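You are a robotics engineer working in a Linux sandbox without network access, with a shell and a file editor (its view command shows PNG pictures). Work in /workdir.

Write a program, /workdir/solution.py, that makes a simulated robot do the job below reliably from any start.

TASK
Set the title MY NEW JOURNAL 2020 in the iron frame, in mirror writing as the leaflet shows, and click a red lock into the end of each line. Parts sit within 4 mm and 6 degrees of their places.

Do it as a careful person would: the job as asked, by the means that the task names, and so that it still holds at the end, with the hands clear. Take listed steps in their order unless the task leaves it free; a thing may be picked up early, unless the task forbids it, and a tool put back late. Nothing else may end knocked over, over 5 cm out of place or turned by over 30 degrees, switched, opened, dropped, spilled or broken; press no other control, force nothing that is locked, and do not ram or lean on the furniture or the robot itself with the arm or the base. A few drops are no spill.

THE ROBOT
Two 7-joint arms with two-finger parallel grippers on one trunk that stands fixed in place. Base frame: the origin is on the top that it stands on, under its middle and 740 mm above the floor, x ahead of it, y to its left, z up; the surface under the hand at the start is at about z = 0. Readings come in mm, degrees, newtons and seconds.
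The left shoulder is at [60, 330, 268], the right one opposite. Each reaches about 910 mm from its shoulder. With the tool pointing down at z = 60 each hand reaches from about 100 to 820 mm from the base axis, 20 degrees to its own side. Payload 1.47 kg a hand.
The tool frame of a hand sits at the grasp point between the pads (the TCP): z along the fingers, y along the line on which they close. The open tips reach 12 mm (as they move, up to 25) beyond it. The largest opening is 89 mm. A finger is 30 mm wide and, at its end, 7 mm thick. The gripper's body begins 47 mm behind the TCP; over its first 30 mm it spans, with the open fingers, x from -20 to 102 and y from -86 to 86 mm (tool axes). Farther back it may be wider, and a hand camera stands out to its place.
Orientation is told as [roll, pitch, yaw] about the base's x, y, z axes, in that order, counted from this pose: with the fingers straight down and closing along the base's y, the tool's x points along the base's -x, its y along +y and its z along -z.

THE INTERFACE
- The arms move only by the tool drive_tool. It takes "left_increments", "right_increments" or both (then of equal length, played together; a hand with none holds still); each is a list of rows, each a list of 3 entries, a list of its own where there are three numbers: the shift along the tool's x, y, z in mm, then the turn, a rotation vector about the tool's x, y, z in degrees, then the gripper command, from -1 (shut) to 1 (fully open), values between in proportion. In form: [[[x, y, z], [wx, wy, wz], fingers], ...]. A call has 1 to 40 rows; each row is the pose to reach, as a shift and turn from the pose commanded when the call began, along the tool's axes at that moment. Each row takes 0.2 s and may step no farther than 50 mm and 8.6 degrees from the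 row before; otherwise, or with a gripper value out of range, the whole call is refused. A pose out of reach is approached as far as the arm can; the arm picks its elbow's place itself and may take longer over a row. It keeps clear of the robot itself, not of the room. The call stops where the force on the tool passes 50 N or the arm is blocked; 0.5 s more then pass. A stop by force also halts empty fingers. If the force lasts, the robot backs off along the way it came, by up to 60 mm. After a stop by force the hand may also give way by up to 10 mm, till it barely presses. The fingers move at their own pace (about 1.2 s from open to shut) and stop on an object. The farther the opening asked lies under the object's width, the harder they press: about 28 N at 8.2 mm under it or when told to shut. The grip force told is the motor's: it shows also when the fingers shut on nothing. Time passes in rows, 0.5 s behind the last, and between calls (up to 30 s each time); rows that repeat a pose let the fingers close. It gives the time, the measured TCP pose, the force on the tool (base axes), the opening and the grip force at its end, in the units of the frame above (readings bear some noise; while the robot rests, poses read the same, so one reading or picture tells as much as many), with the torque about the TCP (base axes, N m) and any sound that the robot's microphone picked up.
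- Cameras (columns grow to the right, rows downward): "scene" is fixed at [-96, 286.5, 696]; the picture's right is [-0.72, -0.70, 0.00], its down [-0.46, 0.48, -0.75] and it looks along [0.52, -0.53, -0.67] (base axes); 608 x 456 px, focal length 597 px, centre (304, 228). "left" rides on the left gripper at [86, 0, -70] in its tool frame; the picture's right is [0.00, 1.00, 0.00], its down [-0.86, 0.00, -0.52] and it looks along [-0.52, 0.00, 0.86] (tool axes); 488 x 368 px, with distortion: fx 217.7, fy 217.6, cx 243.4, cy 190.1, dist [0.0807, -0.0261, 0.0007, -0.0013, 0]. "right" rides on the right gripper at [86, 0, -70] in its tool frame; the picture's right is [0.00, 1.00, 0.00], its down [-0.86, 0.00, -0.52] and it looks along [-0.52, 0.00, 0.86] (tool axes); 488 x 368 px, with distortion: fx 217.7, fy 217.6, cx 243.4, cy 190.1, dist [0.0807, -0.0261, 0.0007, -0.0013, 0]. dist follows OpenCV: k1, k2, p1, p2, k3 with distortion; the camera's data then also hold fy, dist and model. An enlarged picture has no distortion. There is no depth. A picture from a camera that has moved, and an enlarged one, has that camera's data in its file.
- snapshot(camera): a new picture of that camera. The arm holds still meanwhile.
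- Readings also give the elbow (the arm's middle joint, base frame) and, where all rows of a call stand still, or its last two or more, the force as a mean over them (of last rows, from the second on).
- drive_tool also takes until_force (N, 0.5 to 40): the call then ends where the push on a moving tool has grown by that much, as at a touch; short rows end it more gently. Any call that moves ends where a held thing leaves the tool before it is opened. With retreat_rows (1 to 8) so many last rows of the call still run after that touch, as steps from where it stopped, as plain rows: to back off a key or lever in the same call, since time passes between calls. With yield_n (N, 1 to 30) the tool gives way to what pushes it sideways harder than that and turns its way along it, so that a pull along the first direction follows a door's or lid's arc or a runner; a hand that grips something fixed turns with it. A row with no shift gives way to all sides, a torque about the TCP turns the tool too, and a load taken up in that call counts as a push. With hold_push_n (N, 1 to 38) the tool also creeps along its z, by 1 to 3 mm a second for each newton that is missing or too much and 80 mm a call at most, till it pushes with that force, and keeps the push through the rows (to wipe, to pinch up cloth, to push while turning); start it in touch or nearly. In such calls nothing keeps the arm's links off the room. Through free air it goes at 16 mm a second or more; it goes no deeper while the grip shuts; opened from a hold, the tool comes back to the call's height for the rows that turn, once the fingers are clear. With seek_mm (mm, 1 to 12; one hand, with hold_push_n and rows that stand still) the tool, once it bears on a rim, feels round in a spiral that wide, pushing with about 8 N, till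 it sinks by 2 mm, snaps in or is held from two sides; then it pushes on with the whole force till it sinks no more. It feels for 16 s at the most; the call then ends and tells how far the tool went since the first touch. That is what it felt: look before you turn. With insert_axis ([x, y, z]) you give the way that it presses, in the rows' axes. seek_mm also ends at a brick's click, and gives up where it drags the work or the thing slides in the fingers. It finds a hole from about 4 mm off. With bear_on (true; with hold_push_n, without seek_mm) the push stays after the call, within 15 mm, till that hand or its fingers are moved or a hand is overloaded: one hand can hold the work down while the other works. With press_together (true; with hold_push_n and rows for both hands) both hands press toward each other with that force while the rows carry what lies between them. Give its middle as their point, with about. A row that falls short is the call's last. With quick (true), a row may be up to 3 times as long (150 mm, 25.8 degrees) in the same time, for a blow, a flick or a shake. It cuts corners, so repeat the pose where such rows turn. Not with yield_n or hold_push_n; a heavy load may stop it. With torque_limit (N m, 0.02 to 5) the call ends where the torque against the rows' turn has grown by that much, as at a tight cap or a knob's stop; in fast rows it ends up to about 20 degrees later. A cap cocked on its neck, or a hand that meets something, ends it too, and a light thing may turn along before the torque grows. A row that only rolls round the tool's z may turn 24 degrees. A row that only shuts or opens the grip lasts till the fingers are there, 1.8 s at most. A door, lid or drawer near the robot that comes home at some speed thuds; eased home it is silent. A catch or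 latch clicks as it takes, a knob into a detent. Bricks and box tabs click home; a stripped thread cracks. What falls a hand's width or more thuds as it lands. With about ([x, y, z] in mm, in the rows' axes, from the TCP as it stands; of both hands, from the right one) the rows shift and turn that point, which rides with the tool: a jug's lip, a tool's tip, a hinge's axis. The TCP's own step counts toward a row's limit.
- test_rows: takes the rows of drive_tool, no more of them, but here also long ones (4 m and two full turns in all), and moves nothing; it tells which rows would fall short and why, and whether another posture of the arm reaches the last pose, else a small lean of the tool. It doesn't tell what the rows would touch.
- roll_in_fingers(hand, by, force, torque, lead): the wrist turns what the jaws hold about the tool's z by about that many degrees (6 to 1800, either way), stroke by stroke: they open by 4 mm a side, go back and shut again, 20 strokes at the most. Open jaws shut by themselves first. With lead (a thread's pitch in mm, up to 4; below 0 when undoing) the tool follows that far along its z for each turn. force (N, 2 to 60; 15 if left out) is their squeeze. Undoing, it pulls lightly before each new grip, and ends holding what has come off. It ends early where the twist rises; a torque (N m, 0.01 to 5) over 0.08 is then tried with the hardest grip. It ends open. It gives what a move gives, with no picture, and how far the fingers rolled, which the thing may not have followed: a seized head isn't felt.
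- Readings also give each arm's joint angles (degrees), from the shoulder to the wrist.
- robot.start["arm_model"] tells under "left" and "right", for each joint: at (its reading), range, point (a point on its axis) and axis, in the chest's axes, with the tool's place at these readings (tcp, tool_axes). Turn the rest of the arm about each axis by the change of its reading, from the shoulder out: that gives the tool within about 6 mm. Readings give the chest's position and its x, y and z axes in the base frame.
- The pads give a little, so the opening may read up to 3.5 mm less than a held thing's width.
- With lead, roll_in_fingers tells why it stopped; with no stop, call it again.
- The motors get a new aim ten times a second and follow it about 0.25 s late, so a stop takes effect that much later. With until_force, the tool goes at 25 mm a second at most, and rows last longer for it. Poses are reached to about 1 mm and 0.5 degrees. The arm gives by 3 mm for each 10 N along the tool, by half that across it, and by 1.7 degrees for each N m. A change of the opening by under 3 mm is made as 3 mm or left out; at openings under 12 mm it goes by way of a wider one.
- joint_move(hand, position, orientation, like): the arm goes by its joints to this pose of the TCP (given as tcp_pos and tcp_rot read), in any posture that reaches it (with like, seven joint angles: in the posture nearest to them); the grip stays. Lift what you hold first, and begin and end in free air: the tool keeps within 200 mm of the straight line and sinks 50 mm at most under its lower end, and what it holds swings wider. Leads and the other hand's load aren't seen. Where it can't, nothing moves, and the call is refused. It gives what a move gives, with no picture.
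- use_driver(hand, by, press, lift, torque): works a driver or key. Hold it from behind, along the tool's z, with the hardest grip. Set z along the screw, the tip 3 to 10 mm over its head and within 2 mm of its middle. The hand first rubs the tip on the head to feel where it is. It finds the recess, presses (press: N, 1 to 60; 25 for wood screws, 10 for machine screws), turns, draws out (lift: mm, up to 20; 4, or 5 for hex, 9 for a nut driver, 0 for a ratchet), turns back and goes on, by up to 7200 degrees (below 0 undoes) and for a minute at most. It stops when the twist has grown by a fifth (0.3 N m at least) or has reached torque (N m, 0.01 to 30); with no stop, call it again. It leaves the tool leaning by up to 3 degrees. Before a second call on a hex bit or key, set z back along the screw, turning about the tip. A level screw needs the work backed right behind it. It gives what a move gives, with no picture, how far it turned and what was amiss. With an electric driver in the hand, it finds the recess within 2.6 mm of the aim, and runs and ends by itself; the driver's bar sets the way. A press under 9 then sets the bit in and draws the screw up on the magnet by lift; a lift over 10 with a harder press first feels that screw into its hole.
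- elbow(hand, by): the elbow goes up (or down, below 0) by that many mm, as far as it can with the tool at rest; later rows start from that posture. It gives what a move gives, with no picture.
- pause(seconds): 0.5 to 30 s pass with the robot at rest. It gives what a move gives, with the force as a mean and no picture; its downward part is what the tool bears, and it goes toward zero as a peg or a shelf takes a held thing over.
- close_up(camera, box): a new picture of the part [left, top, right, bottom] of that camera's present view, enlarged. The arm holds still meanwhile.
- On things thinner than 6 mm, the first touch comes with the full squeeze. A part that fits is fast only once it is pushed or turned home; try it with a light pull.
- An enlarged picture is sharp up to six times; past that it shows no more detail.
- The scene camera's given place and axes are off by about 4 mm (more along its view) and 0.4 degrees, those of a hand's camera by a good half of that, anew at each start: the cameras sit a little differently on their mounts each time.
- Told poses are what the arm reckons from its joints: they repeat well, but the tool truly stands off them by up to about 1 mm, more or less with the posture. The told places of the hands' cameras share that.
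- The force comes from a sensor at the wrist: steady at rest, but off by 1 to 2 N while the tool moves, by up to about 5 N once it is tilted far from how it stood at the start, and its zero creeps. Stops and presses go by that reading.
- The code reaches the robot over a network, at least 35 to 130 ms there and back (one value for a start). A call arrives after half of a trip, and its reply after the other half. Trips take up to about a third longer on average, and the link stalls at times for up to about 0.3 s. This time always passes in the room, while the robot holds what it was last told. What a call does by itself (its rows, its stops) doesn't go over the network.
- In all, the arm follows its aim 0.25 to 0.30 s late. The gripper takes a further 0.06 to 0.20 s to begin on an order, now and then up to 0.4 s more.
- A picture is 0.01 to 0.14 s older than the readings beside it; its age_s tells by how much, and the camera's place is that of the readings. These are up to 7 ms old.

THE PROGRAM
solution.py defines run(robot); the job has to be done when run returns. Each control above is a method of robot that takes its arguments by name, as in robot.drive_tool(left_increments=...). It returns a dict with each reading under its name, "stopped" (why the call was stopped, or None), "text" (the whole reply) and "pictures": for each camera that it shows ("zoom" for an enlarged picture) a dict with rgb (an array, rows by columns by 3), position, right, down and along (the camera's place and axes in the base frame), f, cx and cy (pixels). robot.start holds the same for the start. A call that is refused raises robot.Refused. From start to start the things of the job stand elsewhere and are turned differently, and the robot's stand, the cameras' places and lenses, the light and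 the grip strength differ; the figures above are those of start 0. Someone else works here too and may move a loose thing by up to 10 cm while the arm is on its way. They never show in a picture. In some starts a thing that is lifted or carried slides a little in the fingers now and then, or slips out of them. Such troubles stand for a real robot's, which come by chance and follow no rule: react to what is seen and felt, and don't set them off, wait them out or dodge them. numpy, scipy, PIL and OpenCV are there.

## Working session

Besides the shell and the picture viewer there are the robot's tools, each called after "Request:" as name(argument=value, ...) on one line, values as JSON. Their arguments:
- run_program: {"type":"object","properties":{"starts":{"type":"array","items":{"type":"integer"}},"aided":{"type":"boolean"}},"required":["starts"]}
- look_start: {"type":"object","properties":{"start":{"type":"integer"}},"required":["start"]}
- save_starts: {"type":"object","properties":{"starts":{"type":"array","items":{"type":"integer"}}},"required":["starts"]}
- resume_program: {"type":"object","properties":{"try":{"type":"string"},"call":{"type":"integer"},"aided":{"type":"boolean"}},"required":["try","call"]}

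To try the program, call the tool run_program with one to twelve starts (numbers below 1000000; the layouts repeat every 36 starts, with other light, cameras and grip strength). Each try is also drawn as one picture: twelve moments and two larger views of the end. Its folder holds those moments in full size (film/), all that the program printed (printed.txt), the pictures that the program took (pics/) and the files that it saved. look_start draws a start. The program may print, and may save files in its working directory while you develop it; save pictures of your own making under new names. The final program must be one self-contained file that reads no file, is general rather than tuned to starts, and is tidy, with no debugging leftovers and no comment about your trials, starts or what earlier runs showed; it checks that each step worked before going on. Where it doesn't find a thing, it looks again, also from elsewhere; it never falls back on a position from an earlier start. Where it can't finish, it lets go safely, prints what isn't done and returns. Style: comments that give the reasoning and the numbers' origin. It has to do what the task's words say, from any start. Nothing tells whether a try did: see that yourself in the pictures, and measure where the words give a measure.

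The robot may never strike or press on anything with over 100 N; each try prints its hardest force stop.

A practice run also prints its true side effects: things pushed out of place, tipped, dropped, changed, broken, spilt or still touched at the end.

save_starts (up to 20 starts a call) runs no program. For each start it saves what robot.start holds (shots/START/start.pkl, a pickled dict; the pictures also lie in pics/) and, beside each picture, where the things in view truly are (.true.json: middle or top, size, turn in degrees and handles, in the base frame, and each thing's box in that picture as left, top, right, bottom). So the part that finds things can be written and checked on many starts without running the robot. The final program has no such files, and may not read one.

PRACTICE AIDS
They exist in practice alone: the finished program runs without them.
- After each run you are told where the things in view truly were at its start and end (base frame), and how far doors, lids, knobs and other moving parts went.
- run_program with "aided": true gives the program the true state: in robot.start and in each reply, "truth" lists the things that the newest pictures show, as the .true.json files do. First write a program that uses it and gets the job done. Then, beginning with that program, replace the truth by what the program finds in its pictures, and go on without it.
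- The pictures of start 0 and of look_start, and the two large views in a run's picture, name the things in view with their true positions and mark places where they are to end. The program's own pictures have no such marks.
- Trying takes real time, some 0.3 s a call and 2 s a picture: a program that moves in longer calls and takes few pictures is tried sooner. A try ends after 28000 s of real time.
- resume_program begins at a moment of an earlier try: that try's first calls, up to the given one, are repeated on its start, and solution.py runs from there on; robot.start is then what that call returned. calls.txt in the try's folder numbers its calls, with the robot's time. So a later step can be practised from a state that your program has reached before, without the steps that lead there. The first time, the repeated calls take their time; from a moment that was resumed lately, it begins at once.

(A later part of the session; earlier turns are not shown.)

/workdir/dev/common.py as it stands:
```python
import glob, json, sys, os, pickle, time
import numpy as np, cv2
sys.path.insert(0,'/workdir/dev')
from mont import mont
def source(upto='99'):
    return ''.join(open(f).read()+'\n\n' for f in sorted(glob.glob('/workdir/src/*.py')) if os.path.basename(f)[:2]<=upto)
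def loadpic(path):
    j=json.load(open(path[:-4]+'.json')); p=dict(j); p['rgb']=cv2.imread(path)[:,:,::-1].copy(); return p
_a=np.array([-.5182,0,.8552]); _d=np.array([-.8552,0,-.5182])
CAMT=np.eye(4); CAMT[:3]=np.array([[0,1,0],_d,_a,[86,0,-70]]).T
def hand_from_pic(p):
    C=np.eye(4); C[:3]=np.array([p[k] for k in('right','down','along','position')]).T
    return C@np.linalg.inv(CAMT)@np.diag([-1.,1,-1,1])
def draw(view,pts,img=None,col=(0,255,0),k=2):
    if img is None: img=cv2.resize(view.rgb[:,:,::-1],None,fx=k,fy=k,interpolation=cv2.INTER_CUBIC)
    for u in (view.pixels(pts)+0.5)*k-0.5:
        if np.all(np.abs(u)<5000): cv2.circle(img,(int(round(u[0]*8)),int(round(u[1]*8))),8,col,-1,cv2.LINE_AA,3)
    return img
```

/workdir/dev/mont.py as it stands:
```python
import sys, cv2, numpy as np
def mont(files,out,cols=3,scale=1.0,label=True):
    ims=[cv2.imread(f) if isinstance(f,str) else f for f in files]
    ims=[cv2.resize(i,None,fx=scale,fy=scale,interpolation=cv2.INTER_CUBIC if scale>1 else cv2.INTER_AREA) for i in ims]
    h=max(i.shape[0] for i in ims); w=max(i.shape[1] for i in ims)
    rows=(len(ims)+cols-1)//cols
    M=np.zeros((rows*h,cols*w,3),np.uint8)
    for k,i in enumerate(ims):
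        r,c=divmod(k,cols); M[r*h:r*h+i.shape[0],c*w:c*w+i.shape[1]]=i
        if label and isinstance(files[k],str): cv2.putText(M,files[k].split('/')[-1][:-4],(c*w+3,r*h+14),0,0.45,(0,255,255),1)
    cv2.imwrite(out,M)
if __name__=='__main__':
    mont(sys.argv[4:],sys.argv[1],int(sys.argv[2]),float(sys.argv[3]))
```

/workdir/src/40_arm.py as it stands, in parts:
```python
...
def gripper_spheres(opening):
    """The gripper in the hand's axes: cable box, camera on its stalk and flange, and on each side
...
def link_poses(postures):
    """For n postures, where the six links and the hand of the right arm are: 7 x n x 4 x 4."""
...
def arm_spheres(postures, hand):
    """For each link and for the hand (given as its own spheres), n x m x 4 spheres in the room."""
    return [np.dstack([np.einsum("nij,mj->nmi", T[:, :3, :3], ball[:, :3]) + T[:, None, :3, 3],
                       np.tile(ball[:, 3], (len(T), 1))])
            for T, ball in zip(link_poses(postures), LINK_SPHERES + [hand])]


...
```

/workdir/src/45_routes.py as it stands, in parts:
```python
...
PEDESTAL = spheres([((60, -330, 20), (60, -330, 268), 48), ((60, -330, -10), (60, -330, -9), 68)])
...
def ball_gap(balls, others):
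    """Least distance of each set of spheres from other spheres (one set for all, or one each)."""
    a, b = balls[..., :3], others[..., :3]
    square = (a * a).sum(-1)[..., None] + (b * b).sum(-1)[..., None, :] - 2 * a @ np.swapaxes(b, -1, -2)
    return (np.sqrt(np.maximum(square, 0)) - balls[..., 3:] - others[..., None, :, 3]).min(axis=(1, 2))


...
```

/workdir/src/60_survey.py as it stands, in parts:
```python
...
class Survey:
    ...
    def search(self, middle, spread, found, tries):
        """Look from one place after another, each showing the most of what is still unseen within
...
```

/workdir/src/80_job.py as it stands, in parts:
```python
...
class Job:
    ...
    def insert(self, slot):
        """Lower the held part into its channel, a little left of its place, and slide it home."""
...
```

```bash
cd /workdir; grep "#" runs/015_start4/log.txt | cut -c6-110 | tr '\n' ';' | sed 's/PART/\nPART/g' | cut -c1-330; echo; grep "#" runs/015_start0/log.txt | cut -c6-110 | tr '\n' ';' | sed 's/PART/\nPART/g' | cut -c1-400; grep -i "refused\|short" runs/015_start*/log.txt | cut -c1-250 | head; sed -n '/PART Y/,/PART \*/p' runs/015_start4/log.txt | cut -c1-150
```

```text
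mount [ 0.   -0.03 -0.95  0.18 -0.12  0.2 ] frame [ 373.8 -369.1] -89.75 lacking [];
PART M;frame 0.91 [-0.82 -0.63 -0.19];seen [ 0.84 -0.66 -0.51] -0.14 0.3 aim-meas [-0.38  0.38  0.2 ];down 0 0 7.1;slid -1.35;seated 0.8 0.5 [-0.5 -0.3  0.7];
PART Y;frame 0.94 [-0.7  -0.27  0.04];seen [-2.25 -0.83 -1.02] 0.01 0.7 aim-meas [-0.08 -0.12  0.  ];down 0 0 7.3;slid -1.85;seated 0.66 0.64 [-0.8 -0.5  0.3];
PART *;frame 0.94 [-0.36 -0.29  0.12];seen [-2.46 -0.88 -1.21] -0.32 -0.4 aim-meas [-0.07  0.08  0.  ];down 0 0 7.0;slid -2.05;seated 0.71 0.75 [-0.9  0.1  0.1];
PART N;frame 1.0 [-0.39  0.07 -0.1 ];seen [ 1.03 -1.2  -2.3 ] -0.06 0.2 aim-meas [0.44 0.18 0.2 ];down 0 0 6.2;slid 3.0;seated 0.85 0.86 [-1.   0.4  0.2];
PART E;frame 0.93 [-0.43  0.28 -0.01];seen [ 2.81 -0.67 -2.28] 0.05 0.7 aim-meas [-0.35 -0.42  0.3 ];down 0 0 6.3;slid 1.71;seated 0.93 0.83 [-0.9  0.2  0.5];
PART W;frame 0.97 [0.33 0.22 0.18];seen [-2.72 -1.45 -1.6 ] -0.19 1.0 aim-meas [ 0.07 -0.03  0.2 ];down 0 0 7.2;slid -1.61;seated 0.73 0.57 [-1.6  0.4  0.6];
PART J;frame 0.86 [-0.56 -0.07  0.09];seen [ 0.62 -1.37 -0.87] -0.01 -0.4 aim-meas [-0.07  0.47 -0.3 ];down 0 0 15.2;down 0 0.6 16.1;down 0 -0.6 7.3;slid -1.48;seated 0.69 0.63 [-0.4 -0.5  1. ];
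PART O;frame 0.93 [-0.83 -0.03 -0.15];seen [ 0.49 -0.24 -0.67] 0.04 -1.1 aim-meas [-0.14 -0.63 -0.1 ];down 0 0 7.0;slid 2.09;seated 0.91 0.89 [-1.  -0.3  0.6];
PART U;frame 0.93 [-0.01 -0.4   0.33];seen [-0.94 -1.04 -1.27] -0.06 1.2 aim-meas [-0.44 -0.33  0.1 ];down 0 0 14.9;down 0 0.6 14.9;down 0 -0.6 7.1;slid -2.03;seated 0.67 0.53 [-0.8 -0.4  0.4];
PART R;frame 0.95 [ 0.1  -0.03  0.18];seen [-1.34 -0.78 -1.8 ] 0.07 0.2 aim-meas [-0.42 -0.43  0.1 ];down 0 0 14.8;down 0 0.6 15.0;down 0 -0.6 7.1;slid -2.04;seated 0.7 0.5 [-0.9 -0.5  0.3];
PART N;frame 1.0 [ 0.4   0.02 -0.39];seen [-0.47 -0.41 -1.22] 0.0 -0.7 aim-meas [-0.61 -0.13  0.3 ];down 0 0 7.1;slid 0.93;seated 0.94 0.87 [-1.   0.2  0.3];
PART A;frame 0.96 [-0.39  0.06  0.26];seen [-2.56 -0.63 -0.83] -0.14 1.1 aim-meas [-0.8  -0.33 -0.2 ];down 0 0 15.0;down 0 0.6 15.8;down 0 -0.6 14.7;down 0 1.2 16.1;down 0 -1.2 7.2;slid -0.85;seated 0.69 0.61 [-1.4 -0.3  0.2];
PART L;frame 0.96 [0.05 0.22 0.13];seen [-0.59 -0.99 -1.52] -0.0 0.2 aim-meas [-0.49 -0.13 -0.  ];down 0 0 14.7;down 0 0.6 15.4;down 0 -0.6 6.9;slid -0.79;seated 0.68 0.79 [-1.4  0.   0.5];
PART 2;frame 0.92 [ 0.12 -0.23 -0.86];seen [-0.37 -0.22  1.08] 0.23 -0.1 aim-meas [-0.06 -0.13 -0.5 ];down 0 0 8.3;slid 0.34;seated 0.92 0.74 [-0.7 -0.1  0.6];
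PART 0;TROUBLE 0 it is no longer where it was seen;frame 0.94 [-0.65 -0.02 -0.46];seen [1.15 0.02 0.23] 0.14 -1.8 aim-meas [-0.96  0.47 -0.4 ];down 0 0 16.1;down 0 0.6 8.2;slid 0.65;seated 0.91 0.81 [-0.4  0.5  0.6];
PART 2;frame 1.0 [ 0.14  0.   -0.02];seen [ 0.06 -0.92 -1.16] 0.15 -1.3 aim-meas [-0.07  0.17  0.1 ];down 0 0 7.2;slid 0.46;seated 0.91 0.75 [-0.6  0.2  0.5];
PART 0;TROUBLE 0 it is no longer where it was seen;TROUBLE 0 it is no longer where it was seen;TROUBLE 0 it is no longer where it was seen;TROUBLE 0 it is no longer where it was seen;TROUBLE 0 it is no longer where it was seen;TROUBLE 0 it is no longer where it was seen;TROUBLE 0 it is no longer where it was seen;TROUBLE 0 it is

mount [ 0.16  0.95  0.59  0.06 -0.13  0.05] frame [ 369.8 -136.3] -89.16 lacking [];
PART M;frame 0.93 [-0.16 -0.3  -0.19];seen [ 0.85 -0.4  -1.41] -0.13 0.0 aim-meas [-0.09  0.1  -0.  ];down 0 0 6.6;slid 1.36;seated 0.89 0.83 [-0.4  0.2  0.3];
PART Y;frame 0.94 [-0.34 -0.28 -0.05];seen [ 3.67 -0.76 -1.79] 0.23 0.6 aim-meas [0.28 0.39 0.2 ];down 0 0 6.2;slid 3.0;seated 0.88 0.9 [-0.6 -0.2  0.8];
PART *;frame 1.0 [-0.28 -0.52 -0.38];seen [ 1.47 -0.24 -1.57] -0.08 1.0 aim-meas [-0.03 -0.01 -0.  ];down 0 0 6.8;slid 3.0;seated 0.85 0.77 [-0.7 -0.3  0.5];
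PART N;frame 0.0 [0. 0. 0.];TROUBLE N the frame is not where it was;frame 0.0 [0. 0. 0.];TROUBLE N the frame is not where it was;frame 0.0 [0. 0. 0.];TROUBLE N the frame is not where it was;frame 0.0 [0. 0. 0.];TROUBLE N the frame is not where it was;frame 0.0 [0. 0. 0.];TROUBLE N the frame is not where it was;frame 0.0 [0. 0. 0.];TROUBLE N the frame is not where it was;frame 0.0 [0. 0. 0.];TROUBL
runs/015_start4/log.txt:49 joint_move REFUSED it found no way there; nothing moved {'position': [512.9, -377.3, 130.4], 'like': [61.8, -11.9, -68.0, 156.5, 16.2, -5.6, 43.4], 'orientation': [-33.8, 7.4, 108.6]}
runs/015_start4/log.txt:113 joint_move REFUSED it found no way there; nothing moved {'position': [431.4, -559.1, 83.8], 'like': [12.6, 2.9, -42.1, 146.0, 139.3, 13.7, -21.7], 'orientation': [-36.9, -23.0, 44.1]}
runs/015_start4/log.txt:114 joint_move REFUSED it found no way there; nothing moved {'position': [480.0, -441.1, 120.6], 'like': [5.0, -6.6, -17.8, 152.3, 49.3, 10.9, 52.2], 'orientation': [-25.1, -14.2, 70.9]}
runs/015_start4/log.txt:116 joint_move REFUSED it found no way there; nothing moved {'position': [420.8, -379.0, 80.5], 'like': [-7.7, -4.6, -0.0, 149.8, -0.0, 34.8, 82.0], 'orientation': [-0.0, -0.0, 90.2]}
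runs/015_start4/log.txt:117 joint_move REFUSED it found no way there; nothing moved {'position': [461.9, -413.7, 93.6], 'like': [0.3, -4.8, -12.3, 153.2, 31.6, 16.5, 65.2], 'orientation': [-16.6, -10.8, 75.0]}
runs/015_start4/log.txt:118 joint_move REFUSED it found no way there; nothing moved {'position': [353.7, -391.2, 93.6], 'like': [-11.8, -19.6, 0.0, 161.4, -0.0, 38.2, 71.4], 'orientation': [-0.0, 0.0, 96.8]}
runs/015_start4/log.txt:119 joint_move REFUSED it found no way there; nothing moved {'position': [420.8, -379.0, 80.5], 'like': [25.8, -5.5, -34.1, 149.7, -5.4, 35.0, 86.0], 'orientation': [-0.0, 0.0, 90.2]}
runs/015_start4/log.txt:120 joint_move REFUSED it found no way there; nothing moved {'position': [461.1, -403.5, 93.6], 'like': [22.3, -5.8, -34.7, 152.8, 30.1, 18.5, 66.5], 'orientation': [-15.1, -13.5, 75.1]}
runs/015_start4/log.txt:121 joint_move REFUSED it found no way there; nothing moved {'position': [462.2, -479.6, 103.7], 'like': [5.6, -3.6, -22.5, 150.5, 83.3, 10.3, 30.4], 'orientation': [-26.2, -21.7, 57.2]}
runs/015_start4/log.txt:122 joint_move REFUSED it found no way there; nothing moved {'position': [462.2, -479.6, 140.7], 'like': [16.9, -14.3, -36.3, 155.9, 46.3, 7.0, 62.4], 'orientation': [-26.2, -21.7, 57.2]}
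   # PART Y
64 drive t90 [422.6,-426.1,80.8] [-0.1,0.0,90.4] F[0.2,0.0,0.2] w38.9 by[0.0,-0.0,-0.0] q[12,-3,-27,148,-2,35,77]
65 joint t94 [520.6,-618.4,82.4] [14.5,-10.0,-125.6] F[0.3,0.6,1.2] w38.9 q[4,22,-34,124,0,24,-83] dq[0,0,0,0,0,0,0]
66 joint t96 [538.7,-682.6,79.0] [-0.2,-24.0,-73.5] F[0.5,1.0,1.5] w38.9 q[0,31,-35,116,0,20,-135] dq[-2,-1,2,0,-3,0,2]
67 test_ every row is in reach
68 pause t97 [538.7,-682.4,79.1] [-0.1,-24.1,-73.6] F[0.3,0.7,1.5] w38.9
69 close
70 drive t99 [537.7,-680.0,67.6] [-0.1,-24.1,-73.6] F[0.6,0.3,1.4] w38.9 by[7.5,-0.5,9.8] q[-2,31,-32,117,-3,18,-132]
71 drive t102 [538.3,-680.4,34.8] [-0.1,-24.0,-73.6] F[0.5,0.6,1.8] w38.9 by[13.0,-0.0,29.2] q[-4,36,-30,117,-2,15,-131]
72 drive t104 [538.3,-680.4,34.8] [-0.1,-24.1,-73.6] F[0.3,0.8,2.0] w25.9 by[-0.0,-0.0,-0.0] q[-4,36,-30,117,-2,15,-131]
73 drive t105 [537.6,-680.3,79.0] [-0.1,-24.0,-73.6] F[0.4,0.2,1.1] w25.9 by[-17.9,-0.0,-40.2] q[-2,30,-32,117,-4,20,-131]
74 joint t106 [421.4,-629.8,78.6] [-0.2,-24.1,-73.5] F[0.6,1.1,1.2] w25.9 q[30,18,-64,145,-1,9,-136] dq[-2,-1,1,0,-6,0,5]
75 test_ every row is in reach
76 drive t111 [422.1,-630.0,38.0] [-0.1,-24.0,-73.5] F[0.4,0.6,1.4] w25.9 by[16.7,0.0,37.5] q[14,22,-48,144,-3,2,-133]
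77 drive t113 [422.1,-629.6,34.8] [-0.1,-24.0,-73.5] F[0.3,0.8,1.9] w25.9 by[2.0,-0.0,4.6] q[13,23,-47,144,-3,2,-133] STOP touch
78 drive t115 [422.1,-629.6,34.8] [-0.1,-24.0,-73.5] F[0.3,0.9,1.6] w35.9 by[-0.0,-0.0,-0.0] q[13,23,-47,144,-3,2,-133]
79 drive t116 [421.9,-629.9,78.8] [-0.1,-24.0,-73.4] F[0.5,0.7,1.5] w35.9 by[-17.9,-0.0,-40.2] q[27,16,-63,145,-9,10,-130]
80 drive t117 [422.1,-630.0,78.7] [-0.1,-24.0,-73.5] F[0.4,0.6,1.4] w38.9 by[-0.0,-0.0,-0.0] q[27,16,-62,145,-9,10,-130]
81 joint t119 [420.5,-643.5,83.3] [-2.4,-5.6,-73.9] F[-0.2,0.0,0.2] w38.9 q[-22,13,-18,129,-2,36,-143] dq[-1,0,1,0,0,0,0]
82 joint t120 [427.0,-646.7,80.5] [0.1,-0.2,-73.7] F[-0.3,0.1,0.2] w38.9 q[-41,15,0,124,0,41,-147] dq[0,0,0,0,0,0,0]
83 test_ every row is in reach
84 pause t121 [426.7,-646.8,80.4] [0.1,-0.2,-73.7] F[-0.3,-0.1,0.1] w38.9
85 close
86 drive t122 [426.0,-647.7,68.3] [0.1,-0.2,-73.7] F[0.1,-0.2,0.0] w38.9 by[-0.8,-0.7,12.0] q[-40,16,0,125,0,38,-147]
87 drive t126 [426.6,-647.9,36.8] [0.2,-0.2,-73.7] F[0.1,0.0,0.3] w38.9 by[0.0,-0.0,32.0] q[-41,21,0,125,0,34,-148]
88 drive t128 [426.6,-647.8,36.8] [0.2,-0.2,-73.7] F[-0.2,-0.2,0.3] w25.9 by[0.0,-0.0,-0.0] q[-41,21,0,125,0,34,-148]
89 drive t129 [426.3,-647.5,80.7] [0.0,0.0,-73.7] F[0.0,-0.2,-0.1] w25.9 by[0.0,-0.0,-44.0] q[-41,15,0,124,0,40,-147]
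90 joint t134 [420.9,-399.3,80.6] [0.0,0.2,90.4] F[0.1,-0.1,0.2] w25.9 q[-11,-4,0,149,0,35,79] dq[-1,0,1,0,0,0,0]
91 pause t135 [421.0,-399.7,80.5] [0.0,0.1,90.3] F[0.0,-0.1,0.1] w25.9
92 close
93 snaps
   # frame 0.94 [-0.7  -0.27  0.04]
   # seen [-2.25 -0.83 -1.02] 0.01 0.7 aim-meas [-0.08 -0.12  0.  ]
94 drive t138 [421.6,-401.4,57.2] [0.0,0.1,90.3] F[0.2,0.0,0.3] w25.9 by[2.1,-0.9,23.5] q[-12,0,1,150,0,30,79]
95 drive t143 [421.8,-401.8,44.8] [0.0,0.1,90.3] F[0.0,0.2,0.7] w25.9 by[-0.0,0.0,14.5] q[-12,2,1,150,0,28,79] STOP touch
   # down 0 0 7.3
96 drive t144 [421.9,-401.8,45.6] [0.0,0.1,90.3] F[-0.1,0.0,0.2] w25.9 by[0.0,0.0,-1.0] q[-12,2,1,150,0,28,79]
97 drive t146 [421.9,-405.1,45.7] [0.0,0.1,90.3] F[0.3,0.9,0.1] w25.9 by[8.0,0.0,0.0] q[-12,2,0,150,0,28,78] STOP touch
98 drive t148 [421.9,-405.1,45.7] [0.0,0.1,90.4] F[0.1,0.9,0.1] w25.9 by[4.8,0.0,0.0] q[-12,2,0,150,0,28,78] STOP touch
   # slid -1.85
99 drive t150 [421.9,-405.1,45.7] [0.0,0.1,90.4] F[0.0,0.2,0.4] w31.8 by[-0.0,0.0,-0.0] q[-12,2,0,150,0,28,78]
100 drive t150 [421.0,-405.0,82.0] [0.0,0.1,90.3] F[-0.3,0.0,0.0] w31.8 by[0.1,0.0,-36.0] q[-12,-4,0,149,0,35,78]
101 pause t152 [421.4,-405.1,82.0] [0.0,0.1,90.3] F[-0.1,0.2,0.1] w31.8
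102 close
   # seated 0.66 0.64 [-0.8 -0.5  0.3]
   # PART *
```

```bash
cd /workdir; ls runs/015_start4/pics/*.png | sed 's/.*\///' | awk -F_ '$1>420 && $1<510' | tr '\n' ' '; python3 dev/mont.py v/a.png 4 1 runs/015_start4/pics/{428,493,505,582}_zoom.png runs/015_start0/pics/{118_zoom,119_right,116_zoom}.png runs/015_start4/pics/429_*.png 2>&1 | tail -1;  ls runs/015_start0/pics/*.png | sed 's/.*\///' | awk -F_ '$1>100 && $1<125' | tr '\n' ' '
```

```text
422_zoom.png 430_zoom.png 431_right.png 445_zoom.png 451_zoom.png 458_zoom.png 459_right.png 468_zoom.png 474_zoom.png 481_zoom.png 488_zoom.png 489_right.png 500_zoom.png 505_zoom.png 
102_zoom.png 107_zoom.png 116_zoom.png 117_right.png 
```

```bash
cd /workdir; python3 dev/mont.py v/a.png 4 1 runs/015_start4/pics/{422_zoom,430_zoom,500_zoom,505_zoom}.png runs/015_start0/pics/{116_zoom,117_right}.png $(ls runs/015_start4/pics/*zoom.png | tail -1); grep -n "" runs/015_start4/log.txt | sed -n '44,54p;104,128p' | cut -c1-200
```

```text
44:42 pause t54 [242.5,-289.9,80.6] [-0.1,0.0,-177.2] F[0.1,0.3,0.3] w38.5
45:43 close
46:44 drive t55 [242.4,-289.5,68.7] [-0.1,-0.1,-177.2] F[0.1,-0.2,0.3] w38.5 by[0.7,-0.7,12.0] q[114,-73,-74,166,109,-77,-83]
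47:45 drive t58 [242.9,-290.0,36.4] [-0.1,0.0,-177.2] F[-0.2,0.0,0.2] w38.5 by[-0.0,0.0,32.0] q[115,-66,-82,168,103,-69,-82]
48:46 drive t60 [242.9,-290.1,36.4] [-0.1,0.0,-177.2] F[0.0,-0.1,0.4] w25.9 by[-0.0,0.0,-0.0] q[115,-66,-82,168,103,-69,-82]
49:47 drive t61 [242.7,-289.7,80.5] [-0.1,0.0,-177.2] F[0.1,-0.1,-0.3] w25.9 by[-0.0,0.0,-44.0] q[112,-69,-71,165,114,-75,-85]
50:48 joint t64 [441.4,-316.0,120.3] [-38.5,25.7,129.1] F[2.3,2.7,-0.4] w25.9 q[93,-59,-78,169,55,-57,-29] dq[2,-5,-1,-1,0,-4,-3]
51:49 joint_move REFUSED it found no way there; nothing moved {'position': [512.9, -377.3, 130.4], 'like': [61.8, -11.9, -68.0, 156.5, 16.2, -5.6, 43.4], 'orientation': [-33.8, 7.4, 108.6]}
52:50 joint t70 [510.9,-362.4,93.2] [-33.4,1.4,109.7] F[1.6,2.0,-0.3] w25.9 q[90,-18,-97,156,15,-8,42] dq[1,0,2,-1,17,0,-14]
53:51 joint t72 [421.0,-422.9,80.1] [0.0,0.0,90.4] F[0.2,0.2,-0.1] w25.9 q[12,-3,-27,148,-3,35,77] dq[0,0,0,0,0,0,0]
54:52 pause t73 [421.4,-422.8,80.3] [-0.1,0.1,90.4] F[0.1,-0.1,-0.1] w25.9
104:94 drive t138 [421.6,-401.4,57.2] [0.0,0.1,90.3] F[0.2,0.0,0.3] w25.9 by[2.1,-0.9,23.5] q[-12,0,1,150,0,30,79]
105:95 drive t143 [421.8,-401.8,44.8] [0.0,0.1,90.3] F[0.0,0.2,0.7] w25.9 by[-0.0,0.0,14.5] q[-12,2,1,150,0,28,79] STOP touch
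106:   # down 0 0 7.3
107:96 drive t144 [421.9,-401.8,45.6] [0.0,0.1,90.3] F[-0.1,0.0,0.2] w25.9 by[0.0,0.0,-1.0] q[-12,2,1,150,0,28,79]
108:97 drive t146 [421.9,-405.1,45.7] [0.0,0.1,90.3] F[0.3,0.9,0.1] w25.9 by[8.0,0.0,0.0] q[-12,2,0,150,0,28,78] STOP touch
109:98 drive t148 [421.9,-405.1,45.7] [0.0,0.1,90.4] F[0.1,0.9,0.1] w25.9 by[4.8,0.0,0.0] q[-12,2,0,150,0,28,78] STOP touch
110:   # slid -1.85
111:99 drive t150 [421.9,-405.1,45.7] [0.0,0.1,90.4] F[0.0,0.2,0.4] w31.8 by[-0.0,0.0,-0.0] q[-12,2,0,150,0,28,78]
112:100 drive t150 [421.0,-405.0,82.0] [0.0,0.1,90.3] F[-0.3,0.0,0.0] w31.8 by[0.1,0.0,-36.0] q[-12,-4,0,149,0,35,78]
113:101 pause t152 [421.4,-405.1,82.0] [0.0,0.1,90.3] F[-0.1,0.2,0.1] w31.8
114:102 close
115:   # seated 0.66 0.64 [-0.8 -0.5  0.3]
116:   # PART *
117:103 drive t153 [421.3,-405.1,81.9] [0.0,0.1,90.3] F[0.0,-0.2,0.2] w38.9 by[-0.0,0.0,-0.0] q[-12,-4,0,149,0,35,78]
118:104 joint t156 [285.6,-600.1,120.6] [-26.2,-20.6,9.1] F[1.1,2.3,1.7] w38.9 q[5,-22,-36,163,95,-19,41] dq[-1,0,1,0,1,1,-1]
119:105 joint t157 [152.2,-473.0,80.4] [0.1,-0.2,-14.1] F[-0.2,0.1,0.2] w38.9 q[21,-35,-58,163,138,-46,15] dq[-1,1,0,0,1,1,-1]
120:106 test_ every row is in reach
121:107 pause t158 [152.2,-473.1,80.4] [0.2,-0.1,-14.1] F[0.1,0.2,0.1] w38.9
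122:108 close
123:109 drive t160 [150.7,-471.5,69.0] [0.2,-0.1,-14.1] F[0.1,0.0,0.4] w38.9 by[0.5,1.3,12.0] q[22,-32,-60,164,138,-42,14]
124:110 drive t163 [151.9,-471.5,36.8] [0.2,-0.1,-14.1] F[0.2,0.1,0.6] w38.9 by[-0.0,0.0,32.0] q[29,-24,-69,165,136,-32,15]
125:111 drive t165 [151.9,-471.5,36.8] [0.2,-0.1,-14.1] F[0.1,0.0,0.3] w25.9 by[-0.0,0.0,-0.0] q[29,-24,-69,165,136,-32,15]
126:112 drive t166 [151.6,-471.6,81.3] [0.1,-0.1,-14.1] F[0.1,0.1,-0.1] w25.9 by[-0.0,0.0,-44.0] q[20,-34,-57,163,139,-45,14]
127:113 joint_move REFUSED it found no way there; nothing moved {'position': [431.4, -559.1, 83.8], 'like': [12.6, 2.9, -42.1, 146.0, 139.3, 13.7, -21.7], 'orientation': [-36.9, -23.0, 44.1]}
128:114 joint_move REFUSED it found no way there; nothing moved {'position': [480.0, -441.1, 120.6], 'like': [5.0, -6.6, -17.8, 152.3, 49.3, 10.9, 52.2], 'orientation': [-25.1, -14.2, 70.9]}
```

View /workdir/v/a.png

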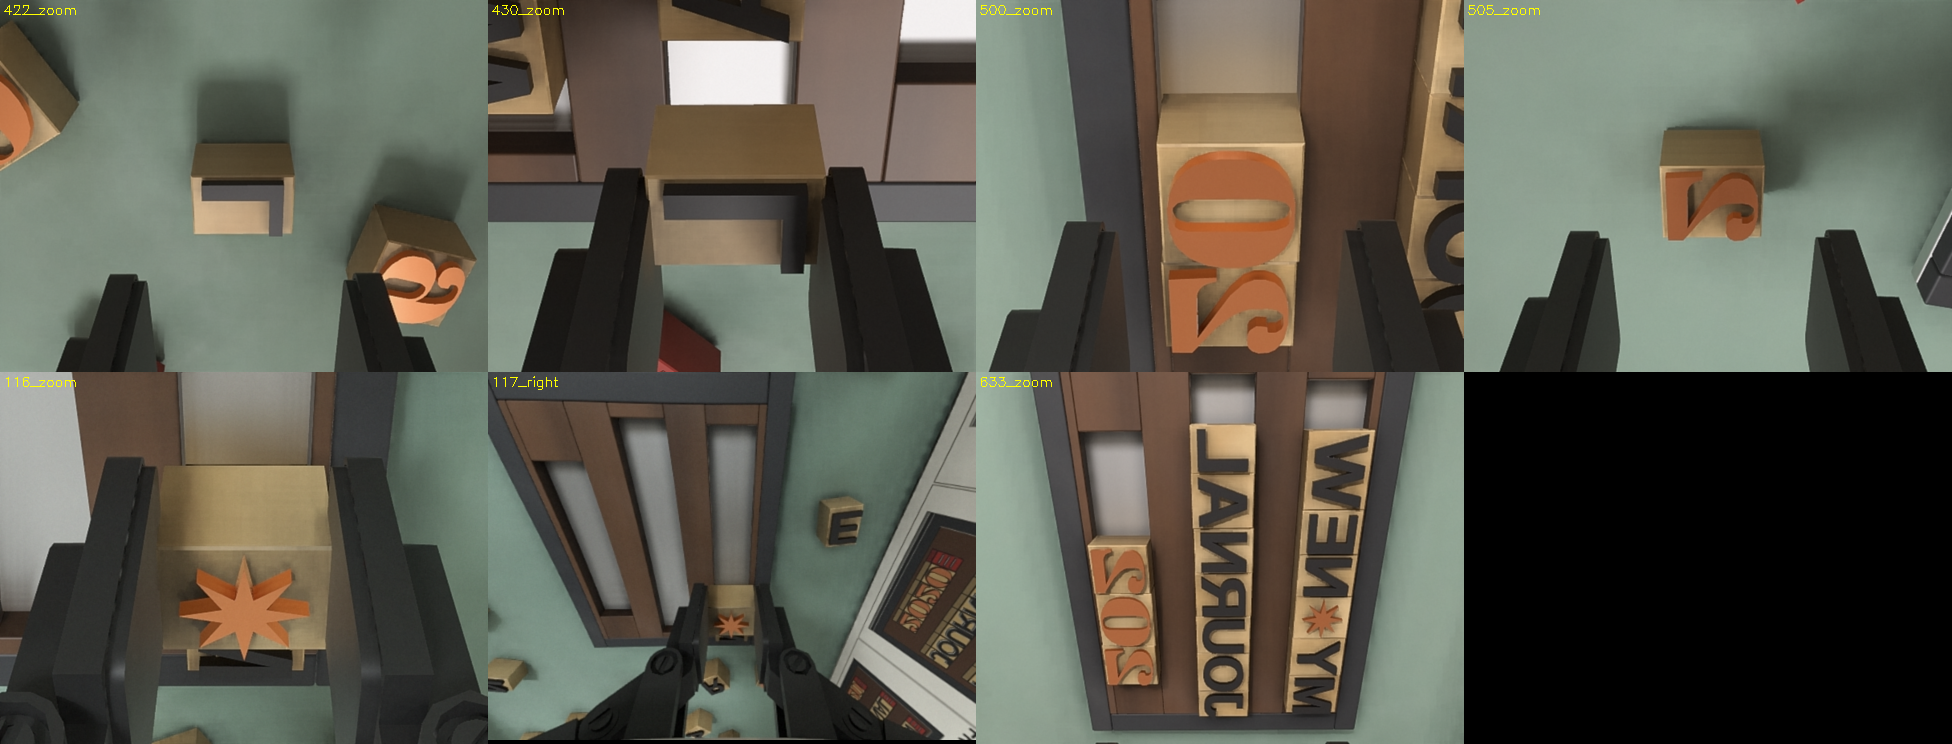

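```bash
cd /workdir; sed -n '129,141p' runs/015_start4/log.txt | cut -c1-215; grep -c REFUSED runs/015_start*/log.txt; grep "joint " runs/015_start4/log.txt | grep -E "dq\[[^]]*-?[0-9]{2}" | cut -c1-170; cat >> dev/common.py <<'E'
def picfiles(run):
    """my call number -> picture file"""
    fs=[f for f in sorted(glob.glob(run+'/pics/*.png'),key=lambda f:int(os.path.basename(f).split('_')[0])) if not os.path.basename(f).startswith('000')]
    ns=[int(l.split()[0]) for l in open(run+'/log.txt') if l.split()[1:2] in (['close'],['snaps'])]
    return dict(zip(ns,fs))
E
cat > dev/pic.py <<'E'
import sys; sys.path.insert(0,'/workdir/dev')
from common import *
# pic.py run n n n [run n n ...] : the pictures at or before these calls of the log
ims=[]
for a in sys.argv[1:]:
    if not a.isdigit(): P=picfiles('/workdir/runs/'+a); continue
    n=max(k for k in P if k<=int(a)); im=cv2.imread(P[n]); cv2.putText(im,str(n),(4,16),0,.55,(0,255,255),1); ims.append(im)
mont(ims,'/workdir/v/a.png',min(4,len(ims)),1)
E
python3 dev/pic.py 015_start4 428 493 505 015_start0 119
```

```text
115 joint t168 [288.1,-594.8,121.2] [-25.7,-20.8,8.9] F[1.3,1.5,1.7] w25.9 q[11,-24,-41,162,96,-22,40] dq[-2,1,2,0,1,1,0]
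116 joint_move REFUSED it found no way there; nothing moved {'position': [420.8, -379.0, 80.5], 'like': [-7.7, -4.6, -0.0, 149.8, -0.0, 34.8, 82.0], 'orientation': [-0.0, -0.0, 90.2]}
117 joint_move REFUSED it found no way there; nothing moved {'position': [461.9, -413.7, 93.6], 'like': [0.3, -4.8, -12.3, 153.2, 31.6, 16.5, 65.2], 'orientation': [-16.6, -10.8, 75.0]}
118 joint_move REFUSED it found no way there; nothing moved {'position': [353.7, -391.2, 93.6], 'like': [-11.8, -19.6, 0.0, 161.4, -0.0, 38.2, 71.4], 'orientation': [-0.0, 0.0, 96.8]}
119 joint_move REFUSED it found no way there; nothing moved {'position': [420.8, -379.0, 80.5], 'like': [25.8, -5.5, -34.1, 149.7, -5.4, 35.0, 86.0], 'orientation': [-0.0, 0.0, 90.2]}
120 joint_move REFUSED it found no way there; nothing moved {'position': [461.1, -403.5, 93.6], 'like': [22.3, -5.8, -34.7, 152.8, 30.1, 18.5, 66.5], 'orientation': [-15.1, -13.5, 75.1]}
121 joint_move REFUSED it found no way there; nothing moved {'position': [462.2, -479.6, 103.7], 'like': [5.6, -3.6, -22.5, 150.5, 83.3, 10.3, 30.4], 'orientation': [-26.2, -21.7, 57.2]}
122 joint_move REFUSED it found no way there; nothing moved {'position': [462.2, -479.6, 140.7], 'like': [16.9, -14.3, -36.3, 155.9, 46.3, 7.0, 62.4], 'orientation': [-26.2, -21.7, 57.2]}
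123 joint_move REFUSED it found no way there; nothing moved {'position': [461.1, -403.5, 130.6], 'like': [16.6, -12.9, -31.1, 152.2, 15.6, 24.3, 78.5], 'orientation': [-15.1, -13.5, 75.1]}
124 joint_move REFUSED it found no way there; nothing moved {'position': [420.8, -379.0, 80.5], 'like': [-41.3, -5.5, 34.1, 149.7, 5.4, 35.0, 78.0], 'orientation': [-0.0, 0.0, 90.2]}
125 joint_move REFUSED it found no way there; nothing moved {'position': [461.2, -423.1, 93.6], 'like': [-31.5, -4.8, 19.8, 153.4, 33.1, 15.3, 64.1], 'orientation': [-17.6, -8.1, 74.9]}
126 joint_move REFUSED it found no way there; nothing moved {'position': [352.2, -397.8, 93.6], 'like': [-13.1, -19.6, 0.0, 161.4, 0.0, 38.2, 68.4], 'orientation': [0.0, 0.0, 98.5]}
127 joint t172 [458.0,-501.6,103.5] [-31.2,-15.8,57.3] F[1.8,1.7,0.8] w25.9 q[29,-2,-45,148,101,3,11] dq[-10,0,10,0,1,0,-1]
runs/015_start0/log.txt:0
runs/015_start4/log.txt:20
50 joint t70 [510.9,-362.4,93.2] [-33.4,1.4,109.7] F[1.6,2.0,-0.3] w25.9 q[90,-18,-97,156,15,-8,42] dq[1,0,2,-1,17,0,-14]
127 joint t172 [458.0,-501.6,103.5] [-31.2,-15.8,57.3] F[1.8,1.7,0.8] w25.9 q[29,-2,-45,148,101,3,11] dq[-10,0,10,0,1,0,-1]
207 joint t294 [419.6,-513.0,80.6] [0.1,-0.1,81.7] F[0.2,0.0,0.1] w38.9 q[-27,2,0,142,0,36,71] dq[12,0,-12,0,1,0,-1]
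432 joint t627 [352.3,-610.5,80.3] [0.0,0.1,-135.2] F[0.0,0.4,0.1] w38.9 q[-44,2,0,142,0,36,-88] dq[11,0,-11,0,1,0,-1]
```

View /workdir/v/a.png

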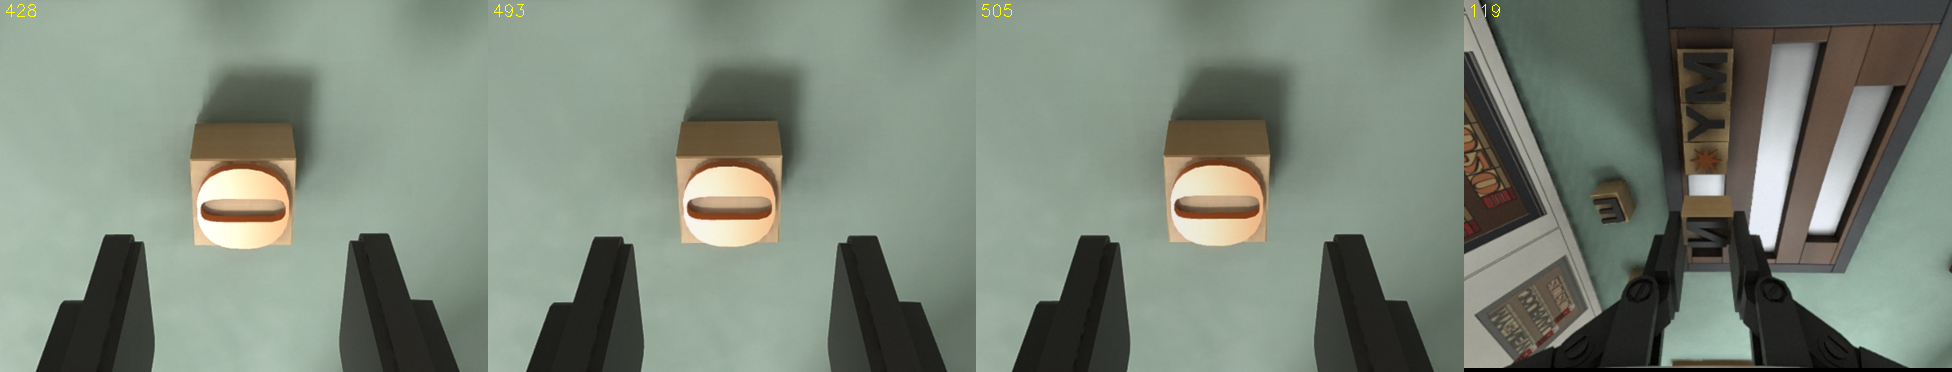

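```bash
cd /workdir; cat > dev/t_legs.py <<'E'
import sys,re; sys.path.insert(0,'/workdir/dev')
from common import *
exec(source('45'))
np.set_printoptions(suppress=True,precision=0,linewidth=190)
def legs(run):
    q=None; w=89
    for l in open(run+'/log.txt'):
        if 'REFUSED' in l and 'like' in l:
            yield l.split()[0],q,np.array(eval(re.search(r"'like': (\[[^]]*\])",l).group(1))),False,w; continue
        m=re.search(r' q(\[[^]]*\])',l)
        if not m: continue
        g=np.array(eval(m.group(1)),float); w=float(re.search(r' w([\d.]+)',l).group(1))
        if ' joint ' in l:
            g=g+np.array(eval(re.search(r' dq(\[[^]]*\])',l).group(1)))
            if q is not None and int(l.split()[0])>2: yield l.split()[0],q,g,True,w
        q=g
if __name__=='__main__':
 for run in sys.argv[1:]:
  for n,a,b,ok,w in legs(run):
    Q=np.linspace(a,b,41); T=link_poses(Q)[6]; P=T[:,:3,3]; tilt=np.degrees(np.arccos(np.clip(T[:,2,2],-1,1)))
    links=arm_spheres(Q,gripper_spheres(30)); own=ball_gap(np.hstack(links[4:])[:,3:],np.hstack([np.tile(PEDESTAL,(41,1,1)),*links[:2]]))
    own2=ball_gap(links[6],np.hstack(links[3:5]))
    if not ok or tilt.max()>15: print(n,'ok ' if ok else 'REF','w%.0f'%w,a,b,'astray %.0f sink %.0f zmin %.0f tilt %.0f/%.0f/%.0f own %.0f %.0f'%(np.linalg.norm(P-np.linspace(P[0],P[-1],41),axis=1).max(),min(P[0,2],P[-1,2])-P[:,2].min(),P[:,2].min(),tilt[0],tilt.max(),tilt[-1],own.min(),own2.min()))
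E
python3 dev/t_legs.py runs/015_start4 | sort -k2,2 -s | cut -c1-200 | head -60
```

```text
49 REF w26 [ 95. -64. -79. 168.  55. -61. -32.] [ 62. -12. -68. 156.  16.  -6.  43.] astray 68 sink 0 zmin 125 tilt 46/54/34 own 50 41
113 REF w26 [ 20. -34. -57. 163. 139. -45.  14.] [ 13.   3. -42. 146. 139.  14. -22.] astray 24 sink 3 zmin 77 tilt 0/43/43 own 43 45
114 REF w26 [ 20. -34. -57. 163. 139. -45.  14.] [  5.  -7. -18. 152.  49.  11.  52.] astray 142 sink 0 zmin 80 tilt 0/39/29 own 43 44
116 REF w26 [  9. -23. -39. 162.  97. -21.  40.] [ -8.  -5.  -0. 150.  -0.  35.  82.] astray 118 sink 0 zmin 80 tilt 33/39/0 own 67 43
117 REF w26 [  9. -23. -39. 162.  97. -21.  40.] [  0.  -5. -12. 153.  32.  16.  65.] astray 71 sink 0 zmin 94 tilt 33/37/20 own 67 43
118 REF w26 [  9. -23. -39. 162.  97. -21.  40.] [-12. -20.   0. 161.  -0.  38.  71.] astray 120 sink 0 zmin 94 tilt 33/39/0 own 66 43
119 REF w26 [  9. -23. -39. 162.  97. -21.  40.] [ 26.  -6. -34. 150.  -5.  35.  86.] astray 115 sink 0 zmin 80 tilt 33/38/0 own 67 43
120 REF w26 [  9. -23. -39. 162.  97. -21.  40.] [ 22.  -6. -35. 153.  30.  18.  66.] astray 68 sink 0 zmin 93 tilt 33/37/20 own 67 43
121 REF w26 [  9. -23. -39. 162.  97. -21.  40.] [  6.  -4. -22. 150.  83.  10.  30.] astray 27 sink 0 zmin 103 tilt 33/35/34 own 67 44
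122 REF w26 [  9. -23. -39. 162.  97. -21.  40.] [ 17. -14. -36. 156.  46.   7.  62.] astray 37 sink 0 zmin 121 tilt 33/38/34 own 67 43
123 REF w26 [  9. -23. -39. 162.  97. -21.  40.] [ 17. -13. -31. 152.  16.  24.  78.] astray 81 sink 0 zmin 121 tilt 33/39/20 own 67 43
124 REF w26 [  9. -23. -39. 162.  97. -21.  40.] [-41.  -6.  34. 150.   5.  35.  78.] astray 122 sink 0 zmin 80 tilt 33/40/0 own 67 43
125 REF w26 [  9. -23. -39. 162.  97. -21.  40.] [-32.  -5.  20. 153.  33.  15.  64.] astray 79 sink 0 zmin 94 tilt 33/39/19 own 67 43
126 REF w26 [  9. -23. -39. 162.  97. -21.  40.] [-13. -20.   0. 161.   0.  38.  68.] astray 119 sink 0 zmin 94 tilt 33/39/0 own 66 44
242 REF w22 [ 129.  -29.  -42.  167.  150.  -40. -128.] [ 93. -11. -19. 163.  66.   9. -57.] astray 75 sink 3 zmin 73 tilt 1/31/27 own 29 43
481 REF w39 [ 20. -37. -36. 147.  69.   9.  36.] [ 50. -46. -64. 164. 127. -54.  84.] astray 85 sink 0 zmin 81 tilt 67/67/0 own 21 43
483 REF w39 [ 21. -37. -40. 152.  80.  -2.  53.] [ 50. -46. -64. 164. 127. -54.  84.] astray 55 sink 0 zmin 81 tilt 60/60/0 own 21 43
485 REF w39 [ 34. -43. -48. 150. 102. -21.  48.] [ 50. -46. -64. 164. 127. -54.  84.] astray 33 sink 0 zmin 81 tilt 52/52/0 own 21 43
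487 REF w39 [ 39. -47. -52. 151. 114. -34.  51.] [ 50. -46. -64. 164. 127. -54.  84.] astray 19 sink 0 zmin 81 tilt 39/39/0 own 21 43
489 REF w39 [ 43. -47. -54. 155. 125. -48.  65.] [ 50. -46. -64. 164. 127. -54.  84.] astray 6 sink 0 zmin 81 tilt 20/20/0 own 21 44
39 ok  w38 [   3.  -48.   -2.  142.   -1.   86. -133.] [  37.  -55.  -28.  166.   30.   27. -133.] astray 27 sink 0 zmin 288 tilt 0/54/54 own 85 44
40 ok  w38 [  37.  -55.  -28.  166.   30.   27. -133.] [114. -75. -72. 166. 111. -80. -83.] astray 151 sink 0 zmin 79 tilt 54/72/0 own 45 29
48 ok  w26 [112. -69. -71. 165. 114. -75. -85.] [ 95. -64. -79. 168.  55. -61. -32.] astray 24 sink 6 zmin 76 tilt 1/46/46 own 42 34
50 ok  w26 [ 95. -64. -79. 168.  55. -61. -32.] [ 91. -18. -95. 155.  32.  -8.  28.] astray 25 sink 0 zmin 88 tilt 46/46/33 own 50 41
51 ok  w26 [ 91. -18. -95. 155.  32.  -8.  28.] [ 12.  -3. -27. 148.  -3.  35.  77.] astray 50 sink 0 zmin 78 tilt 33/33/0 own 118 44
65 ok  w39 [ 12.  -3. -27. 148.  -2.  35.  77.] [  4.  22. -34. 124.   0.  24. -83.] astray 9 sink 0 zmin 78 tilt 0/18/18 own 137 44
66 ok  w39 [  4.  22. -34. 124.   0.  24. -83.] [  -2.   30.  -33.  116.   -3.   20. -133.] astray 1 sink 0 zmin 84 tilt 18/25/25 own 199 44
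74 ok  w26 [  -2.   30.  -32.  117.   -4.   20. -131.] [  28.   17.  -63.  145.   -7.    9. -131.] astray 12 sink 0 zmin 74 tilt 24/26/24 own 146 44
81 ok  w39 [  27.   16.  -62.  145.   -9.   10. -130.] [ -23.   13.  -17.  129.   -2.   36. -143.] astray 13 sink 9 zmin 65 tilt 23/23/6 own 146 44
104 ok  w39 [-12.  -4.   0. 149.   0.  35.  78.] [  4. -22. -35. 163.  96. -18.  40.] astray 106 sink 0 zmin 81 tilt 0/38/33 own 62 43
105 ok  w39 [  4. -22. -35. 163.  96. -18.  40.] [ 20. -34. -58. 163. 139. -45.  14.] astray 31 sink 0 zmin 78 tilt 33/33/1 own 42 44
115 ok  w26 [ 20. -34. -57. 163. 139. -45.  14.] [  9. -23. -39. 162.  97. -21.  40.] astray 28 sink 0 zmin 80 tilt 0/33/33 own 43 44
127 ok  w26 [  9. -23. -39. 162.  97. -21.  40.] [ 19.  -2. -35. 148. 102.   3.  10.] astray 12 sink 0 zmin 103 tilt 33/34/34 own 67 44
128 ok  w26 [ 19.  -2. -35. 148. 102.   3.  10.] [-38.  -6.  31. 150.   5.  35.  78.] astray 64 sink 0 zmin 82 tilt 34/35/0 own 102 44
233 ok  w35 [-16. -11.  -1. 156.   0.  35.  73.] [ 20. -14. -11. 159.  40.  15.  20.] astray 16 sink 0 zmin 83 tilt 0/26/26 own 106 44
234 ok  w35 [ 20. -14. -11. 159.  40.  15.  20.] [ 129.  -28.  -41.  167.  151.  -39. -128.] astray 132 sink 1 zmin 73 tilt 26/37/0 own 29 43
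243 ok  w22 [ 129.  -29.  -42.  167.  150.  -40. -128.] [  78.   -7.   -8.  156.  129.    9. -120.] astray 21 sink 2 zmin 73 tilt 1/37/37 own 29 43
244 ok  w22 [  78.   -7.   -8.  156.  129.    9. -120.] [ 62. -19.   1. 165.   1.  34.  -1.] astray 52 sink 0 zmin 75 tilt 37/38/0 own 83 44
424 ok  w39 [ -14.  -22.   -3.  166.   -2.   36. -105.] [ 32. -35. -49. 168.  84. -27. -86.] astray 115 sink 0 zmin 81 tilt 0/43/36 own 36 45
425 ok  w39 [ 32. -35. -49. 168.  84. -27. -86.] [ 50. -45. -65. 163. 127. -53. -96.] astray 23 sink 0 zmin 79 tilt 36/36/1 own 36 45
431 ok  w39 [ 50. -45. -65. 163. 128. -54. -96.] [  7. -22. -36. 152.  62. -10. -92.] astray 57 sink 0 zmin 81 tilt 0/50/50 own 73 45
432 ok  w39 [  7. -22. -36. 152.  62. -10. -92.] [-33.   2. -11. 142.   1.  36. -89.] astray 59 sink 0 zmin 81 tilt 50/50/0 own 122 45
480 ok  w39 [-19. -27.   0. 129.   0.  78.   0.] [ 20. -37. -36. 147.  69.   9.  36.] astray 91 sink 0 zmin 311 tilt 0/67/67 own 140 45
482 ok  w39 [ 20. -37. -36. 147.  69.   9.  36.] [ 21. -37. -40. 152.  80.  -2.  53.] astray 4 sink 0 zmin 279 tilt 67/67/60 own 114 43
484 ok  w39 [ 21. -37. -40. 152.  80.  -2.  53.] [ 34. -43. -48. 150. 102. -21.  48.] astray 10 sink 0 zmin 240 tilt 60/60/52 own 114 43
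486 ok  w39 [ 34. -43. -48. 150. 102. -21.  48.] [ 39. -47. -52. 151. 114. -34.  51.] astray 3 sink 0 zmin 192 tilt 52/52/39 own 123 43
488 ok  w39 [ 39. -47. -52. 151. 114. -34.  51.] [ 43. -47. -54. 155. 125. -48.  65.] astray 4 sink 0 zmin 141 tilt 39/39/20 own 96 43
490 ok  w39 [ 43. -47. -54. 155. 125. -48.  65.] [ 50. -46. -64. 164. 127. -54. -96.] astray 5 sink 0 zmin 80 tilt 20/20/1 own 71 43
495 ok  w47 [ 50. -46. -64. 164. 127. -54. -95.] [  9. -47. -36. 154.  69.  13. -78.] astray 83 sink 0 zmin 80 tilt 1/71/71 own 71 45
496 ok  w47 [  9. -47. -36. 154.  69.  13. -78.] [-40. -48.   0. 142.   0.  86. -45.] astray 89 sink 0 zmin 310 tilt 71/72/0 own 109 45
501 ok  w39 [-40. -48.   0. 142.   0.  86. -45.] [ 10. -47. -37. 154.  69.  13. -78.] astray 89 sink 0 zmin 310 tilt 0/72/71 own 109 45
502 ok  w39 [ 10. -47. -37. 154.  69.  13. -78.] [ 50. -45. -63. 164. 127. -53. -96.] astray 81 sink 0 zmin 81 tilt 71/71/2 own 72 45
507 ok  w47 [ 50. -45. -64. 164. 128. -54. -96.] [ 10. -47. -36. 154.  67.  13. -76.] astray 87 sink 0 zmin 80 tilt 0/71/71 own 69 45
508 ok  w47 [ 10. -47. -36. 154.  67.  13. -76.] [-40. -48.   0. 142.   0.  86. -45.] astray 86 sink 0 zmin 310 tilt 71/71/0 own 110 45
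513 ok  w39 [-40. -48.   0. 142.   0.  86. -45.] [ 10. -47. -36. 154.  69.  13. -79.] astray 88 sink 0 zmin 310 tilt 0/72/71 own 109 45
514 ok  w39 [ 10. -47. -36. 154.  69.  13. -79.] [ 50. -45. -64. 164. 127. -54. -96.] astray 84 sink 0 zmin 80 tilt 71/71/1 own 71 45
519 ok  w47 [ 50. -45. -64. 164. 128. -54. -96.] [ 11. -48. -37. 155.  66.  12. -77.] astray 86 sink 0 zmin 80 tilt 0/71/71 own 69 45
520 ok  w47 [ 11. -48. -37. 155.  66.  12. -77.] [-40. -48.   0. 142.   0.  86. -45.] astray 86 sink 0 zmin 310 tilt 71/71/0 own 105 45
525 ok  w39 [-40. -48.   0. 142.   0.  86. -45.] [  9. -47. -37. 154.  70.  14. -78.] astray 89 sink 0 zmin 310 tilt 0/72/72 own 108 45
526 ok  w39 [  9. -47. -37. 154.  70.  14. -78.] [ 49. -46. -64. 164. 127. -53. -95.] astray 82 sink 0 zmin 79 tilt 72/72/2 own 72 45
```

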